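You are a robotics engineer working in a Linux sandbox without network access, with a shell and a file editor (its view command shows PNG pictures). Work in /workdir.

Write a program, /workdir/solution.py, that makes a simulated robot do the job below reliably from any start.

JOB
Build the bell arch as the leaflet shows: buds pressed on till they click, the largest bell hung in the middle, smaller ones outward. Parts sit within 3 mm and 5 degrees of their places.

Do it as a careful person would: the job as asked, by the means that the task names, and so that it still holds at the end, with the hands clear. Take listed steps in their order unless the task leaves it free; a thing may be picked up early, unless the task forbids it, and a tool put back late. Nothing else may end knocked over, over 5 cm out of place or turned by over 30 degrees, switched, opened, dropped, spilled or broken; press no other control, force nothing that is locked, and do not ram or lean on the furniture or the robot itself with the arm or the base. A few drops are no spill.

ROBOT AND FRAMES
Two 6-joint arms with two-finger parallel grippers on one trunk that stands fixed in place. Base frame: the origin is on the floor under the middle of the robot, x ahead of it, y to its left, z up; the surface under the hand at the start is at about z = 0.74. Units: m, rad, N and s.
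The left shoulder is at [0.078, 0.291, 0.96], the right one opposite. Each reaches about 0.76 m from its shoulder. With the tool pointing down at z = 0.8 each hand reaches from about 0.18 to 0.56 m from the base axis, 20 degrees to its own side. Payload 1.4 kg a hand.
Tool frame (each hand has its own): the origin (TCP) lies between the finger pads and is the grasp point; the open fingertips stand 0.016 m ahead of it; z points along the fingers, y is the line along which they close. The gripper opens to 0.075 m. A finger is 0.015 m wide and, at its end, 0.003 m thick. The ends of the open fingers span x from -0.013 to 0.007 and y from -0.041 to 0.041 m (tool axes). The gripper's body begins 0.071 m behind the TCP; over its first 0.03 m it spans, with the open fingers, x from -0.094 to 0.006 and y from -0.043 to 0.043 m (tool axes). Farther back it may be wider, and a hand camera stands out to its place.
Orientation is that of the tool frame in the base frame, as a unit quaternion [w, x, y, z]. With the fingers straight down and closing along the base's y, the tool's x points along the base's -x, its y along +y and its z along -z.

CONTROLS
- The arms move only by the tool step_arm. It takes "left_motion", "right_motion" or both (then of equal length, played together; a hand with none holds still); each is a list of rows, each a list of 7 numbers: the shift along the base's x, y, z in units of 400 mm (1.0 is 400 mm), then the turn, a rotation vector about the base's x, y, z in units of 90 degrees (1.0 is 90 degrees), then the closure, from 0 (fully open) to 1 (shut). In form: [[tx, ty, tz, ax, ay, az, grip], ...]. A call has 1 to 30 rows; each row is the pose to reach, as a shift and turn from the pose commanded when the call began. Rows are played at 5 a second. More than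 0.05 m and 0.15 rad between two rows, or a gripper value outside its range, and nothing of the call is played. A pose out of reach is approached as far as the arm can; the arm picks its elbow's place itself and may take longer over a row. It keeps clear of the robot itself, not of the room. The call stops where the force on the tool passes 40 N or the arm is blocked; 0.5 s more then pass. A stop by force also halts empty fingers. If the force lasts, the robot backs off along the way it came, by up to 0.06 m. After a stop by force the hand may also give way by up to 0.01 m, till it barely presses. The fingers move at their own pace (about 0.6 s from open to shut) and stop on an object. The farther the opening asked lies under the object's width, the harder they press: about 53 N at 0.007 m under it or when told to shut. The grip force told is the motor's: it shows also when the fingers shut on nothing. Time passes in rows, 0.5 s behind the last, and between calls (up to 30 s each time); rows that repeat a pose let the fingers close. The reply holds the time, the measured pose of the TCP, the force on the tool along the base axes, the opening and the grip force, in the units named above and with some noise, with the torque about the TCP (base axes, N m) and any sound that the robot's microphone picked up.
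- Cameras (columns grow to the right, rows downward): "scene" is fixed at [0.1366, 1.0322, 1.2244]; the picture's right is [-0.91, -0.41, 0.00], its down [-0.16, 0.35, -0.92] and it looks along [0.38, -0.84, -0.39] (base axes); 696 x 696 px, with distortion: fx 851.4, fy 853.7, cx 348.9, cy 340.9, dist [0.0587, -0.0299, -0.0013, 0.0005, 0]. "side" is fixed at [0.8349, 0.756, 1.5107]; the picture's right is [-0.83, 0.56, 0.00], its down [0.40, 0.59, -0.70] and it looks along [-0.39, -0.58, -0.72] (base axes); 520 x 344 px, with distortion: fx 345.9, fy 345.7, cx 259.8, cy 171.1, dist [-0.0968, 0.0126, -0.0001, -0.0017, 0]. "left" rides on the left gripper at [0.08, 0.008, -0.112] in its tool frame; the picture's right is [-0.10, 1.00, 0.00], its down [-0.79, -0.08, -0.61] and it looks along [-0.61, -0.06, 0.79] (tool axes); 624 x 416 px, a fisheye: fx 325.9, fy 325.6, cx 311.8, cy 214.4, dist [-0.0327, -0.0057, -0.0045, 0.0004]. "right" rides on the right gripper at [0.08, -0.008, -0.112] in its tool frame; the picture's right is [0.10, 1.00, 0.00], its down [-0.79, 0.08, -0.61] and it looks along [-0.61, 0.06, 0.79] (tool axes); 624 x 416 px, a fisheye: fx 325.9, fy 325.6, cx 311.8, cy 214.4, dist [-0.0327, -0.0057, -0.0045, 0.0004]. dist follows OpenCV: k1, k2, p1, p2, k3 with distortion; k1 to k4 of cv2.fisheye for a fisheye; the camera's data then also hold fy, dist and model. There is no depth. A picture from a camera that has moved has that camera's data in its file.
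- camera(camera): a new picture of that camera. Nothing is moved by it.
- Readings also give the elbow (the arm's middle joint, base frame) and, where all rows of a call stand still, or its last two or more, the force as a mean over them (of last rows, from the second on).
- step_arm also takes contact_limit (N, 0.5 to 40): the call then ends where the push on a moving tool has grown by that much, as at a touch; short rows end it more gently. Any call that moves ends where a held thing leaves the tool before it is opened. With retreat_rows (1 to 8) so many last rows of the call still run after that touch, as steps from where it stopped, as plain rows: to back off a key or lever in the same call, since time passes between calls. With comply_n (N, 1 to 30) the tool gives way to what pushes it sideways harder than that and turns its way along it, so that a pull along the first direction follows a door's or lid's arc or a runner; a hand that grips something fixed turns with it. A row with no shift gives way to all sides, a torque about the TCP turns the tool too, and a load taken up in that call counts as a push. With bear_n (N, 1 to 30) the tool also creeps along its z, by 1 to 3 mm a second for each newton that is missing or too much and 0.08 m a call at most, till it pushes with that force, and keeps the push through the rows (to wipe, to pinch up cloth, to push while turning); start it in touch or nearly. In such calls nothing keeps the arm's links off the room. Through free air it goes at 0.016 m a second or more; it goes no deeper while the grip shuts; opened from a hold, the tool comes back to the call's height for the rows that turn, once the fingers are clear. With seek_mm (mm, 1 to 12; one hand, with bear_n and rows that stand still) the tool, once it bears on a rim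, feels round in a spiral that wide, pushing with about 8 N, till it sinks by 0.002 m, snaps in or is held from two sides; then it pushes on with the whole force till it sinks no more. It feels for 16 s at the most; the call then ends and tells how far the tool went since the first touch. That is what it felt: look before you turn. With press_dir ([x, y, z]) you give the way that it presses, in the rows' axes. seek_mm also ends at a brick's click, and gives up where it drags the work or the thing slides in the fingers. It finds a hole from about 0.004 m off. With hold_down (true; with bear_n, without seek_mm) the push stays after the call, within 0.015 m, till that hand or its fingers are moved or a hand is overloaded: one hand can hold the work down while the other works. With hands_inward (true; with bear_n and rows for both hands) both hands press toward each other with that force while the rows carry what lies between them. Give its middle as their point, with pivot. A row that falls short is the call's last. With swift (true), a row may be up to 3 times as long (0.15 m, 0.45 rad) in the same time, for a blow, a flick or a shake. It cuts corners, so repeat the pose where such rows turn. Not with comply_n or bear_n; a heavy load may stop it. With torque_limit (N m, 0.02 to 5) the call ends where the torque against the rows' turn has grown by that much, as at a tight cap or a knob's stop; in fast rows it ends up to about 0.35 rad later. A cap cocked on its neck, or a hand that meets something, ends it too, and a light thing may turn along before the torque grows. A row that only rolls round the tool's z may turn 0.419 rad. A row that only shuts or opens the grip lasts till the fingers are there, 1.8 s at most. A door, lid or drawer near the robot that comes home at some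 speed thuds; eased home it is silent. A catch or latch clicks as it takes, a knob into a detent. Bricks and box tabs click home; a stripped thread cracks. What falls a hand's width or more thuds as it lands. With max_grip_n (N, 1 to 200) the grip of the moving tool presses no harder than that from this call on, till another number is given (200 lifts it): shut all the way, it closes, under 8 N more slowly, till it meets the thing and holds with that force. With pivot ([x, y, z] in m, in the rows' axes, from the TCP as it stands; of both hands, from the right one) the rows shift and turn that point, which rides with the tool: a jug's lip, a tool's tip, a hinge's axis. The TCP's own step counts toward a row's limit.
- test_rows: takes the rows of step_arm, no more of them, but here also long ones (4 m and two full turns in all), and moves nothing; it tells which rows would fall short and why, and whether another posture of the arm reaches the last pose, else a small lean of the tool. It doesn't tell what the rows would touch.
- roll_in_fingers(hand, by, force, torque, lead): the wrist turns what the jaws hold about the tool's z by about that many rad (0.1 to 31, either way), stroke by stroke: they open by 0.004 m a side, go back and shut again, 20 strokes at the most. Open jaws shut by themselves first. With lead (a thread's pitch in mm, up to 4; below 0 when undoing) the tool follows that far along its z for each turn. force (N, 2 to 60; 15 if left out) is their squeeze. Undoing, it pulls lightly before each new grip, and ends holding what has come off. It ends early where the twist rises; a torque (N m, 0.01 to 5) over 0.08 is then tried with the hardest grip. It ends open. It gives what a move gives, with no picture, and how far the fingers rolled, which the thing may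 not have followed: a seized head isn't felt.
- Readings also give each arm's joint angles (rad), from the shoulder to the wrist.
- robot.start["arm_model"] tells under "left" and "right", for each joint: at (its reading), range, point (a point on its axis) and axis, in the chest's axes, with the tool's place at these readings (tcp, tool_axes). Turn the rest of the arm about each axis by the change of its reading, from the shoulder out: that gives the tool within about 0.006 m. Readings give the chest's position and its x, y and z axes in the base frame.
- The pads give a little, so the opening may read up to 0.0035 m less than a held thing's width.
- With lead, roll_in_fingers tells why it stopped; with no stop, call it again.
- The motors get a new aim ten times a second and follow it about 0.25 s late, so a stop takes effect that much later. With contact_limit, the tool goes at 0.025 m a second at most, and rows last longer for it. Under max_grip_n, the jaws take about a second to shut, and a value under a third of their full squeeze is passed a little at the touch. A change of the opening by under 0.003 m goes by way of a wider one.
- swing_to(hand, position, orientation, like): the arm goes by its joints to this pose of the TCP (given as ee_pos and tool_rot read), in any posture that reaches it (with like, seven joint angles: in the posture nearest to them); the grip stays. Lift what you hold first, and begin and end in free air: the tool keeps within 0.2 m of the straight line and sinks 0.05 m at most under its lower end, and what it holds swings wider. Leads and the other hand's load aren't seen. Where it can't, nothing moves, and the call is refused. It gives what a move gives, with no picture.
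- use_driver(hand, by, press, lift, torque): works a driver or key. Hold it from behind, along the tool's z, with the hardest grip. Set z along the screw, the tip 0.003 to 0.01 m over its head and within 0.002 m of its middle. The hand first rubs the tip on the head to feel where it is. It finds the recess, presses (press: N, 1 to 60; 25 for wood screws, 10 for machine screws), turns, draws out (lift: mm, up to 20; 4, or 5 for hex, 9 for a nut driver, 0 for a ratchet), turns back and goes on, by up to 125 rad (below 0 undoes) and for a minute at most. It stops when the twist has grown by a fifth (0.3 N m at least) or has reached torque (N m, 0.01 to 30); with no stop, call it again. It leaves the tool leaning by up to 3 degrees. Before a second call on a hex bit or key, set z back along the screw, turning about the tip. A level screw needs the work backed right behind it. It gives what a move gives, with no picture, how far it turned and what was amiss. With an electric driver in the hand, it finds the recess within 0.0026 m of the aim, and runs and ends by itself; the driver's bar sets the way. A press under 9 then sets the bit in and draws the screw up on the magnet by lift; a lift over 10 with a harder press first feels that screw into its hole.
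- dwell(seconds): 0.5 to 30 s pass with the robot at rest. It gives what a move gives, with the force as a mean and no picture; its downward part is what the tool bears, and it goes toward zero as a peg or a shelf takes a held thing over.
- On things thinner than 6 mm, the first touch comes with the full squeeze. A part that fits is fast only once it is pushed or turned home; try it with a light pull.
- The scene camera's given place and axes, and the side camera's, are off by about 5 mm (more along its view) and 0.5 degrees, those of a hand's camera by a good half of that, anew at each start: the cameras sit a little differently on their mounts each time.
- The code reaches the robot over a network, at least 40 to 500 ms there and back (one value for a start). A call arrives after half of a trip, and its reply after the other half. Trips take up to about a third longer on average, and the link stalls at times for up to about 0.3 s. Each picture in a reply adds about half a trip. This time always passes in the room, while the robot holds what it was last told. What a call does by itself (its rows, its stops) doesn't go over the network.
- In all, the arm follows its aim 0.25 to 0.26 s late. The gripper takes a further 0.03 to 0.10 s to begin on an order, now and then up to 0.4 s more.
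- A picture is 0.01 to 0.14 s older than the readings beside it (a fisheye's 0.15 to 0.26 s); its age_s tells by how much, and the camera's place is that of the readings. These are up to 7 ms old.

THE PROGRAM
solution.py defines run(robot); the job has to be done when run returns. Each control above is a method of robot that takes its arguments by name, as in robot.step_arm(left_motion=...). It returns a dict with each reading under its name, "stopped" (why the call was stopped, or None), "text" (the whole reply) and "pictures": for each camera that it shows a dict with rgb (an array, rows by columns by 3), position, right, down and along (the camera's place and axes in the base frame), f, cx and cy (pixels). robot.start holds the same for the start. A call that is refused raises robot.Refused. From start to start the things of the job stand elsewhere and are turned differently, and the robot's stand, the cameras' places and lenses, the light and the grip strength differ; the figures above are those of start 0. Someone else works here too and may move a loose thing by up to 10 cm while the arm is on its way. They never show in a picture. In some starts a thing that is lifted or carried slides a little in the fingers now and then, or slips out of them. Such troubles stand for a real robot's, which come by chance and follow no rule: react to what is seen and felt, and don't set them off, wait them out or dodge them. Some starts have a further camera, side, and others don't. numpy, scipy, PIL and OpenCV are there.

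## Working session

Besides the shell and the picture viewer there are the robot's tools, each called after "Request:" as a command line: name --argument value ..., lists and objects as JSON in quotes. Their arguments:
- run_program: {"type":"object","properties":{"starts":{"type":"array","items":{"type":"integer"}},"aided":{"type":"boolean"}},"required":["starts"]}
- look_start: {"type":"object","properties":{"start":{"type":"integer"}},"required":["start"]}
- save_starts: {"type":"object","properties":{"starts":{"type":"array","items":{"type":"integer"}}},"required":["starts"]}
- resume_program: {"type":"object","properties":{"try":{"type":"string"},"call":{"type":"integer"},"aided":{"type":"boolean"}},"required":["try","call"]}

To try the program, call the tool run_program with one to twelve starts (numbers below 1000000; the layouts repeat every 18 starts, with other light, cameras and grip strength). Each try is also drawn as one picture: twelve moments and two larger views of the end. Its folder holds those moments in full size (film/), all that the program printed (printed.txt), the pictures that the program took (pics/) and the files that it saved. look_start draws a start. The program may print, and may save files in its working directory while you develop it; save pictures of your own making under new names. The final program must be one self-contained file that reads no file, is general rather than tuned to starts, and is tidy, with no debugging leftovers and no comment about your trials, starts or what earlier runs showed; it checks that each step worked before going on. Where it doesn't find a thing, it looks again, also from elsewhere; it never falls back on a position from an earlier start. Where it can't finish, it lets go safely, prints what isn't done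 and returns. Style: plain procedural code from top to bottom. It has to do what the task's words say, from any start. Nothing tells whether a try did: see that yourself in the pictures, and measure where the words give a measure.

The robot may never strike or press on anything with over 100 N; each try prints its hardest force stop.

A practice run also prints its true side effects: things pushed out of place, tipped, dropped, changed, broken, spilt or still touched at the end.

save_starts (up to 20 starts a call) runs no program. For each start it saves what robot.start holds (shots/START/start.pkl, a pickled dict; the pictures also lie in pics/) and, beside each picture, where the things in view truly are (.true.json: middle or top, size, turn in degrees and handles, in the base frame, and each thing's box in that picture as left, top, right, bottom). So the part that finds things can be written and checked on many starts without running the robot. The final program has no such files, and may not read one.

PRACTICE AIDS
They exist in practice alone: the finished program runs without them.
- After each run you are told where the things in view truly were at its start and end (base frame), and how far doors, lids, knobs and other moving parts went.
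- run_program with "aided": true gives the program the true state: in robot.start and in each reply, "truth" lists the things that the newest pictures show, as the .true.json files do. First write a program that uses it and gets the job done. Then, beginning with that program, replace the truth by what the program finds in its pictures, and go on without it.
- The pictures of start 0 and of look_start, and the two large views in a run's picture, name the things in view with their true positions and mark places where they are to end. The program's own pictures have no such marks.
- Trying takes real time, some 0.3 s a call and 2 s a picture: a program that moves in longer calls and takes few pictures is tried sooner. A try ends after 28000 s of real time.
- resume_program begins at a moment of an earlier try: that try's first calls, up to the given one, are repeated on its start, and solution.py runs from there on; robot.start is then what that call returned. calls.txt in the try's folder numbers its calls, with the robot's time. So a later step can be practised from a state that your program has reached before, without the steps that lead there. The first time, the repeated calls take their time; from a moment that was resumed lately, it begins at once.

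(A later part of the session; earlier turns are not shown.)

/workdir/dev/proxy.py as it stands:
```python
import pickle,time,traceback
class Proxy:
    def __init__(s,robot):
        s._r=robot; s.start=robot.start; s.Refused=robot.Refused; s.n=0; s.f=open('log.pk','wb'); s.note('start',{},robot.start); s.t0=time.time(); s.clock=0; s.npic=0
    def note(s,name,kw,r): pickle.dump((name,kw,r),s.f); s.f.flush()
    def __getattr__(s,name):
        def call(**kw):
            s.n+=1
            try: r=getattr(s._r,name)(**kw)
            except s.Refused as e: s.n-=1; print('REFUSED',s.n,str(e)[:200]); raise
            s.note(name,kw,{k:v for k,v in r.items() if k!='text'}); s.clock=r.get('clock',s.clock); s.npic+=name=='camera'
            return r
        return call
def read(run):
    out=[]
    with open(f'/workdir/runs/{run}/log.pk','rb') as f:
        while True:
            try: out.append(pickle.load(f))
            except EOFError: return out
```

```bash
cd /workdir && ls dev | head -150 && cat build.sh && cat dev/exp_run.py
```

```text
[ctx5 13:20] skills/main rewritten (confirm, is_down, find_arch, set_upright/nudge_crest). run 009 = first run of these, aided
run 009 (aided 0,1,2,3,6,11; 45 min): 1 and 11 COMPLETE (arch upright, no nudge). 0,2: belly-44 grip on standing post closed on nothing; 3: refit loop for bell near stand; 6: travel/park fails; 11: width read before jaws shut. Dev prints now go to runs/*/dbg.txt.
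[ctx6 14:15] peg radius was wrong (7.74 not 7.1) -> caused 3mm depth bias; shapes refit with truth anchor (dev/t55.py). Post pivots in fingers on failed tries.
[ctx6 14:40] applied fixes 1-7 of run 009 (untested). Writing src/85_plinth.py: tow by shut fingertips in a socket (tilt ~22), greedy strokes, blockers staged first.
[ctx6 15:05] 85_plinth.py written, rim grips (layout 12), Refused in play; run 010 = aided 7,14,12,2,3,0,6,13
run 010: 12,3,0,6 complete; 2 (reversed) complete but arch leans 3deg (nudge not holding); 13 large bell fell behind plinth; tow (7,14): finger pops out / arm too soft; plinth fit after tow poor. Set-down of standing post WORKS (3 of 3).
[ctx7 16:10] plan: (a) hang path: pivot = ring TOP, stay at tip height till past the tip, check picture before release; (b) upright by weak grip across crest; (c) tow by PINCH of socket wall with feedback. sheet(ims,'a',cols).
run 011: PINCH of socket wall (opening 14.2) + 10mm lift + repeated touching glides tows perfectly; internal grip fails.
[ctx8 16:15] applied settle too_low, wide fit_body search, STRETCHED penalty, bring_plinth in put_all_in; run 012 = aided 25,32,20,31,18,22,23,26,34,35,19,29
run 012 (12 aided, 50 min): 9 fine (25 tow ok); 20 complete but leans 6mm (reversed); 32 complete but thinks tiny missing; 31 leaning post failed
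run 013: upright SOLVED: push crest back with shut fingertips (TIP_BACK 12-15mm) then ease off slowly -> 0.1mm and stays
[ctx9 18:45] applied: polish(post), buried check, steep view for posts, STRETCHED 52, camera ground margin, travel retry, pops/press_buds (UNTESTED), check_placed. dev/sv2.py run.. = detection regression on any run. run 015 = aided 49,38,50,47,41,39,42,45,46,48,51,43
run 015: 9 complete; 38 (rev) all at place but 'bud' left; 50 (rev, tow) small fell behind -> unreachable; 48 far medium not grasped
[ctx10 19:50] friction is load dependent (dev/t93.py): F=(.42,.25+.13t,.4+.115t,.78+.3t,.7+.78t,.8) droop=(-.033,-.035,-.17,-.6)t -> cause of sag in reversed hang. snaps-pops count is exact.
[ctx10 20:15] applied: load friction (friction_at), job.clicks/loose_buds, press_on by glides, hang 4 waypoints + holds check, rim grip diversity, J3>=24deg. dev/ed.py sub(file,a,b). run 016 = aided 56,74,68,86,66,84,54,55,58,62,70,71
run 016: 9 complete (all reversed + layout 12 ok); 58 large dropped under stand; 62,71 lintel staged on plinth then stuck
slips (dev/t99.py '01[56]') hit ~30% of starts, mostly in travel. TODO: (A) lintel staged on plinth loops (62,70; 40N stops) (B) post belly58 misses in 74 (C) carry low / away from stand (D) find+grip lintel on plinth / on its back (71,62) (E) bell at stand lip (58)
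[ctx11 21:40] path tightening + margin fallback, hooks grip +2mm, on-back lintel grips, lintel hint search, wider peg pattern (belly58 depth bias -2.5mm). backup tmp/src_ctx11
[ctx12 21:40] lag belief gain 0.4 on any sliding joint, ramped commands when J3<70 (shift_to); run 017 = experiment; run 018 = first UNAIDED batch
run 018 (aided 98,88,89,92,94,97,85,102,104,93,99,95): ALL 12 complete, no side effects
__pycache__
an.py
an2.py
ba.py
cam.py
cfg.py
closeups.py
col.py
e1.py
e2.py
e3.py
ed.py
exp_close.py
exp_run.py
exp_stretch.py
exp_survey.py
exp_tow.py
exp_up.py
grip.py
hyst.py
kin.py
lib.py
oldpath.py
ortho.py
proxy.py
rv.py
shapefit.py
surv.py
sv2.py
t1.py
t10.py
t100.py
t101.py
t102.py
t103.py
t104.py
t105.py
t106.py
t107.py
t108.py
t109.py
t11.py
t110.py
t111.py
t112.py
t113.py
t114.py
t115.py
t12.py
t13.py
t14.py
t15.py
t16.py
t17.py
t18.py
t19.py
t2.py
t20.py
t21.py
t22.py
t23.py
t24.py
t25.py
t3.py
t30.py
t31.py
t32.py
t33.py
t34.py
t4.py
t40.py
t41.py
t42.py
t43.py
t44.py
t45.py
t5.py
t50.py
t51.py
t52.py
t53.py
t54.py
t55.py
t56.py
t57.py
t58.py
t59.py
t6.py
t60.py
t61.py
t62.py
t7.py
t70.py
t71.py
t72.py
t73.py
t74.py
t75.py
t76.py
t77.py
t8.py
t80.py
t81.py
t82.py
t83.py
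t84.py
t85.py
t86.py
t87.py
t88.py
t89.py
t9.py
t90.py
t91.py
t92.py
t93.py
t94.py
t95.py
t96.py
t97.py
t98.py
t99.py
top.py
unused.py
util.py
#!/bin/bash
# ./build.sh            -> clean solution.py ; ./build.sh dev/exp_run.py -> dev build with debug prints
cd /workdir
if [ $# -eq 0 ]; then cat src/*.py | grep -v -E '^\s*print\("(  |no move)' > solution.py; else cat src/*.py $@ > solution.py; fi
python -c "import ast;ast.parse(open('solution.py').read())" && wc -l solution.py


# dev harness: logs, state dumps, resume
import sys,copy,pickle,os,time,traceback; sys.path.insert(0,'/workdir/dev')
from proxy import Proxy
import builtins; _dbg=open('dbg.txt','w')
def print(*a,**k):
    builtins.print(*a,**dict(k,file=_dbg,flush=True))
    if a and str(a[0]).startswith(('end','Traceback','EXC')): builtins.print(*a)
np.set_printoptions(precision=1,suppress=True,linewidth=200)
CFG=dict(resume=None,stop=None); exec(open('/workdir/dev/cfg.py').read(),CFG)
_do_move,_prepare,_take_view,_run=do_move,prepare,take_view,run
def _state(job): return copy.deepcopy({k:v for k,v in vars(job).items() if k not in('robot','shapes','grips')})
def do_move(job,move):
    pickle.dump(_state(job),open(f'state{job.robot.n}.pkl','wb')); g=move.grip
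    print(f"#{job.robot.n} t{job.robot.clock:.0f} r{time.time()-job.robot.t0:.0f} {move.thing.kind} {'goal %d'%move.spot.slot if move.spot.goal else 'rest'} {move.hand} {g.name} {g.tilt} p{move.pitch} m{move.risk:.1f} from",(middle_of(move.thing)*1000).round(),flush=True)
    if CFG['stop']==move.thing.kind or job.robot.n>1150: raise RuntimeError('stop')
    return _do_move(job,move)
_tow,_lose,_set_upright=tow,lose,set_upright
def tow(job,slot,by):
    pickle.dump(_state(job),open(f'state{job.robot.n}.pkl','wb')); P=things_of(job,'plinth')[0].T
    print(f"#{job.robot.n} t{job.robot.clock:.0f} tow",slot,by*1000,'from',(P[:3,3]*1000).round(),round(yaw_of(P)/DEG),round(np.arccos(P[2,2])/DEG,1)); return _tow(job,slot,by)
def lose(job,thing):
    n=job.robot.n; r=_lose(job,thing); print(f'  LOSE #{n}-{job.robot.n}',thing.kind,(middle_of(thing)*1000).round(),r and (middle_of(things_of(job,thing.kind)[-1])*1000).round()); return r
def set_upright(job):
    pickle.dump(_state(job),open(f'state{job.robot.n}.pkl','wb')); print(f'#{job.robot.n} upright'); return _set_upright(job)
def take_view(job,arm):
    job.robot.note('view',{'hand':arm.hand,'by':[f.name for f in traceback.extract_stack()[-4:-1]],'n':job.robot.n+1},_state(job))
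    return _take_view(job,arm)
def prepare(robot):
    if not CFG['resume']:
        job=_prepare(robot); print('found',[(t.kind[:3],round(t.match*100)) for t in job.things],'missing',missing(job)); return job
    run_,n=CFG['resume']; robot.n=n
    return SimpleNamespace(robot=robot,shapes=make_shapes(),grips=usable_grips(make_shapes()),**pickle.load(open(f'/workdir/runs/{run_}/state{n}.pkl','rb')))
_left_to_do=left_to_do; _LEFT=[None]
def left_to_do(job):
    _LEFT[0]=_left_to_do(job); return _LEFT[0]
def run(robot):
    robot=Proxy(robot)
    try: _run(robot)
    except Exception: print('EXC',traceback.format_exc()[-600:])
    print('end',robot.n,robot.clock,round(time.time()-robot.t0),'left',_LEFT[0])
```

```bash
cd /workdir && wc -l src/*.py && cat dev/e3.py | tail -40
```

```text
   158 src/10_geometry.py
    23 src/15_sizes.py
   182 src/20_shapes.py
   146 src/30_paths.py
   218 src/40_fit.py
   212 src/50_arm.py
   100 src/60_look.py
   297 src/65_find.py
   299 src/70_plan.py
   100 src/75_search.py
   495 src/80_skills.py
   144 src/85_plinth.py
    88 src/90_main.py
  2462 total
    return best_of(job, lambda arm: rate(job, arm, ways, np.full(len(local), WALL_GAP), solids) - costs, tools)
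''')
sub(f,'[choices(future, thing, spot) for spot in goals_of(future, thing.kind)]','goal_choices(future, thing)')
sub(f,'''        tries.append(match_shape(job, plinth, T, views, [0.004, 0.004, 0.002 + tilt / 15, tilt, tilt, 0.04], (24''','''        spread = [0.004, 0.004, 0.002 + tilt / 15, tilt, tilt, 0.04]
        tries.append(match_shape(job, plinth, T, views, spread, (24''')
f='../src/90_main.py'
s=open(f).read(); a=s.index('def prepare'); b=s.index('def left_to_do')
open(f,'w').write(s[:a]+'''def prepare(robot):
    """Look the table over, find the arms' errors and find the things. Returns all that is known, or None if the board is not found."""
    shapes, arms = make_shapes(), {hand: new_arm(robot.start, hand) for hand in HANDS}
    job = SimpleNamespace(robot=robot, arms=arms, shapes=shapes, grips=usable_grips(shapes), things=[], refused=[], reserved=[],
                          lost=None, early=False, lean=np.inf, tows=0, clicks=0, safe_height=0.86)
    for _ in range(3):
        views = survey(job)
        for arm in job.arms.values():
            calibrate_mount(arm, [view for view in views if view["hand"] == arm.hand])
        if calibrate_arms(job, views):
            find_leaflet(job, views)
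            find_things(job, views)
            return job
    return None


'''+s[b:])
sub(f,'''    job = prepare(robot)
''','''    job = prepare(robot)
    if job is None:
        print("Not done: the board was not found, so nothing was built")
        return
''')
f='exp_run.py'
sub(f,"(t.kind[:3],round(t.match*100))","(t.kind[:3],round(_M.get(id(t),0)*100))")
sub(f,"_tow,_lose,","""_M={}; _add,_readings=add_thing,take_readings
def add_thing(job,found):
    k=len(job.things); _add(job,found)
    if len(job.things)>k: _M[id(job.things[-1])]=found['match']
def take_readings(arm,reply,*a):
    _readings(arm,reply,*a); arm.force=np.array(reply[arm.hand+'_ft_force'])
_tow,_lose,""")
sub('sv2.py','calibrate_mount(job,job.arms[h]','calibrate_mount(job.arms[h]')
```

```bash
cd /workdir && cat dev/sv2.py && cat dev/t20.py && cat dev/t114.py && cat dev/t24.py && cat dev/ed.py && grep -n "def take_readings" -A22 src/50_arm.py && grep -n "def add_thing" -A25 src/*.py
```

```text
from t20 import *
def load_survey(run):
    f=f'../tmp/sv_{run}.pkl'
    if not os.path.exists(f):
        out=[]; truth={}; 
        with open(f'/workdir/runs/{run}/log.pk','rb') as h:
            L=[]
            while len([e for e in L if e[0]=='camera'])<14: L.append(pickle.load(h))
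        for i,e in enumerate(L):
            if e[0]=='view': hd=e[1]['hand']; arms=e[2]['arms'] if 'arms' in e[2] else e[2]; out.append((hd,arms,L[i+1][2]['pictures'][hd]))
            if isinstance(e[2],dict):
                for t in e[2].get('truth',[]): truth[(t['name'],tuple(t['centre']))]=t
        s=L[0][2]; s['pictures']={k:v for k,v in s['pictures'].items() if k in HANDS}
        pickle.dump((s,out,list(truth.values())),open(f,'wb'))
    s,out,truth=pickle.load(open(f,'rb'))
    job=SimpleNamespace(shapes=SH,arms={h:new_arm(s,h) for h in HANDS},things=[]); views=[]
    for h,arms,p in out:
        for k in HANDS: job.arms[k].read,job.arms[k].side=arms[k].read,arms[k].side
        views.append(hand_view(job,job.arms[h],p))
    g=f'../tmp/cal_{run}.pkl'
    if not os.path.exists(g):
        for h in HANDS: calibrate_mount(job,job.arms[h],[v for v in views if v['hand']==h])
        calibrate_arms(job,views); find_leaflet(job,views)
        pickle.dump((job.arms,job.board,job.things,[(v['T'],[T for _,T in v['fingers']]) for v in views]),open(g,'wb'))
    job.arms,job.board,job.things,vs=pickle.load(open(g,'rb'))
    for v,(T,fs) in zip(views,vs): v['T']=T; v['fingers']=[(s,F) for (s,_),F in zip(v['fingers'],fs)]
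    return job,views,truth
if __name__=='__main__':
    for run in sys.argv[1:]:
        job,views,truth=load_survey(run); t1=time.time(); find_things(job,views)
        print(run,f'{time.time()-t1:.0f}s',compare(job,truth),flush=True)
        pickle.dump((job.arms,job.board,job.things),open(f'../tmp/w_{run}.pkl','wb'))
from surv import *
SH=make_shapes()
def tcentre(t):
    s=SH[t.kind]; lo,hi=s['spots'].min(0),s['spots'].max(0)
    if t.kind in BELLS: hi[2]=BELLS[t.kind][1]*MM
    return apply(t.T,(lo+hi)/2*[1,1,1]) if t.kind!='leaflet' else apply(t.T,[.0965,0,.1325])
def compare(job,truth):
    out=[]; used=set()
    for t in job.things:
        c=[(np.linalg.norm(tcentre(t)-u['centre']),i) for i,u in enumerate(truth) if t.kind in u['name']]; d,i=min(c+[(9,0)]); used.add(i); u=truth[i]
        tilt=np.arccos(np.clip(t.T[2,2],-1,1))/DEG; dy=wrap(yaw_of(t.T)/DEG-90-u['yaw'],180 if t.kind in BELLS else 360) if t.kind not in('post','bud') and tilt<20 else 0
        bad=d>.006 or abs(tilt-u.get('tilt',0))>7 or abs(dy)>8
        out.append(f"{t.kind[:3]}{t.match*100:.0f}"+(f"[!d{d*1000:.0f} t{tilt:.0f}/{u.get('tilt',0)} y{dy:.0f}]" if bad else ''))
    return ' '.join(out)+' MISSING '+str(missing(job))*bool(missing(job))
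if __name__=='__main__':
  for n in [int(a) for a in sys.argv[1:]] or sorted(RUNS):
    job,views,truth=load_job(n,SH); job.things=[]
    for h in HANDS: calibrate_mount(job,job.arms[h],[v for v in views if v['hand']==h])
    calibrate_arms(job,views); t0=time.time(); find_leaflet(job,views); t1=time.time(); find_things(job,views)
    print(n,f'{t1-t0:.0f}+{time.time()-t1:.0f}s',compare(job,truth),flush=True)
    pickle.dump((job.arms,job.board,job.things),open(f'../tmp/world{n}.pkl','wb'))
    if len(sys.argv)==2: sheet([draw(v,[(SH[t.kind],inverse(v['T'])@t.T,screens(job,v,t)) for t in job.things],1)[100:] for v in views],'a',3,1)
def world(n):
    job,views,truth=load_job(n,SH); job.arms,job.board,job.things=pickle.load(open(f'../tmp/world{n}.pkl','rb'))
    for v in views:
        arm=job.arms[v['hand']]; v['T']=tool_pose(arm.base,link_angles(arm,v['read'],v['side']))@arm.mount
        v['fingers']=[(s,T) for (s,_),T in zip(v['fingers'],finger_places(arm.mount,.075))]
    return job,views,truth
from t24 import *
for n in [int(a) for a in sys.argv[1:]]:
    job=load_world(n); out=[]
    for it in range(25):
        strokes=plan_tow(job) if not can_build(job) else []
        if not strokes: break
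        m=plan_clearing(job,strokes)
        if m: out.append(label(m)); m.thing.T=m.spot.T; m.thing.moves+=1; continue
        p=things_of(job,'plinth')[0]; mark=best_hitch(job,p.T,*strokes[0][:2],obstacles(job,job.arms['left'],p))[0]
        p.T=strokes[0][2]; out.append(f'tow{strokes[0][0]}[{mark:.1f}]{(p.T[:2,3]*1000).round()}{yaw_of(p.T)/DEG:.0f}')
    print(n,*out,can_build(job)); simulate(n,job)
from top import *
def label(m):
    g=m.grip; return f"{m.thing.kind[:2]}{'' if m.spot.goal else '~' if m.spot.T[2,2]>.9 else '_'}{m.hand[0].upper()}{g.name[0]}{g.tilt}"+(f'p{m.pitch:.0f}' if m.pitch else '')+(f'({m.risk:.1f})' if m.risk>.6 else '')
def simulate(n,job=None,until=None):
    job=job or load_world(n); out=[]; t0=time.time()
    for kind in STEPS:
        if kind==until: return job
        for it in range(12):
            if all(t.placed for t in things_of(job,kind)): break
            m=next_move(job,kind)
            if m is None:
                t=[t for t in things_of(job,kind) if not t.placed][0]; g=goals_of(job,kind)[0]
                out.append(f'{kind}:FAIL(take{np.isfinite(choices(job,t,lying_at(t.T)).risks).sum()},leave{np.isfinite(choices(job,t,g).risks).sum()})'); t.T,t.placed,t.slot=g.T,True,g.slot; continue
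            out.append(label(m)); m.thing.T=m.spot.T; m.thing.moves+=1
            if m.spot.goal: m.thing.placed,m.thing.slot=True,m.spot.slot
    print(n,f'{time.time()-t0:.0f}s',*out,flush=True)
if __name__=='__main__':
    for n in [int(a) for a in sys.argv[1:]]: simulate(n)
def sub(f,a,b,c=1):
    f='/workdir/src/'+f if not f.startswith('/') else f
    s=open(f).read(); assert s.count(a)>=1,(f,a); assert c==0 or s.count(a)==c,(f,a,s.count(a)); open(f,'w').write(s.replace(a,b))
102:def take_readings(arm, reply, aims, whole, touching):
103-    """Follow the joints' friction and play through the commands that were played."""
104-    read = read_joints(reply, arm.hand)
105-    if not whole:
106-        aims = aims[:np.argmin(np.abs(aims - read).max(1))]
107-    guess, run, (friction, droop) = arm.read, np.zeros(6), friction_at(read)
108-    for aim in aims - droop:
109-        change = np.clip(guess, aim - friction, aim + friction) - guess
110-        guess, run = guess + change, np.where(change * run < 0, 0, run) + change
111-        arm.side = play_side(arm.side, change)
112-    travelled = np.abs(run) > 2.5 * DEG
113-    arm.side = np.where(travelled, arm.side, play_side(arm.side, read - guess))
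114-    lag = (aims[-1] - read if whole else 0) - droop
115-    if whole and not touching:
116-        sliding = travelled | ((read - arm.read) * np.sign(run) > 0.3 * DEG)
117-        lag = np.clip(lag + 0.4 * sliding * (np.sign(run) * friction - lag), -2.5 * friction, 2.5 * friction)
118-    arm.read, arm.command, arm.opening = read, read + droop + lag, reply[arm.hand + "_gripper_width"]
119-    arm.heard += " " + reply.get("heard", "")
120-
121-
122-def send(job, arm, aims, touching=False, **options):
123-    """Play these joint commands, one a row. False if the arm was stopped."""
124-    for first in range(0, len(aims), 30):
src/65_find.py:267:def add_thing(job, found):
src/65_find.py-268-    """Take a fit for a thing, unless it lies where another is, in the plinth or in the print of the leaflet."""
src/65_find.py-269-    thing = new_thing(found["kind"], found["T"])
src/65_find.py-270-    apart = all(np.linalg.norm(middle_of(other) - middle_of(thing)) > 0.02 for other in job.things)
src/65_find.py-271-    core = apply(thing.T, job.shapes[thing.kind]["core"])
src/65_find.py-272-    buried = any(gaps(core[None], 0.0, solids_of(plinth))[0] < -0.007 for plinth in things_of(job, "plinth"))
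src/65_find.py-273-    x, y, z = apply(inverse(things_of(job, "leaflet")[0].T), middle_of(thing)) / MM
src/65_find.py-274-    printed = abs(y) < LEAFLET[0] / 2 and x > z * LEAFLET[1] / LEAFLET[2] - 6
src/65_find.py-275-    if apart and not buried and not printed and thing.kind in missing(job):
src/65_find.py-276-        job.things.append(thing)
src/65_find.py-277-
src/65_find.py-278-
src/65_find.py-279-def find_things(job, views):
src/65_find.py-280-    """Add to the known things those of the missing ones that these views show."""
src/65_find.py-281-    for kind in ("plinth", "lintel"):
src/65_find.py-282-        if kind in missing(job):
src/65_find.py-283-            find_long_thing(job, views, kind)
src/65_find.py-284-    if "post" in missing(job):
src/65_find.py-285-        find_standing_posts(job, views)
src/65_find.py-286-    views = [without_known_wood(job, view) for view in views]
src/65_find.py-287-    patches = sorted(((*patch, view) for view in views for patch in brass_patches(job, view)), key=lambda patch: patch[0])
src/65_find.py-288-    doubtful = []
src/65_find.py-289-    for _, pixel, spot, view in patches:
src/65_find.py-290-        if set(missing(job)) - {"plinth", "lintel"} and not explained(job, view, spot):
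src/65_find.py-291-            found = identify(job, views, view, pixel, list(KIT)[2:])
src/65_find.py-292-            if found and found["match"] > 0.5:
```

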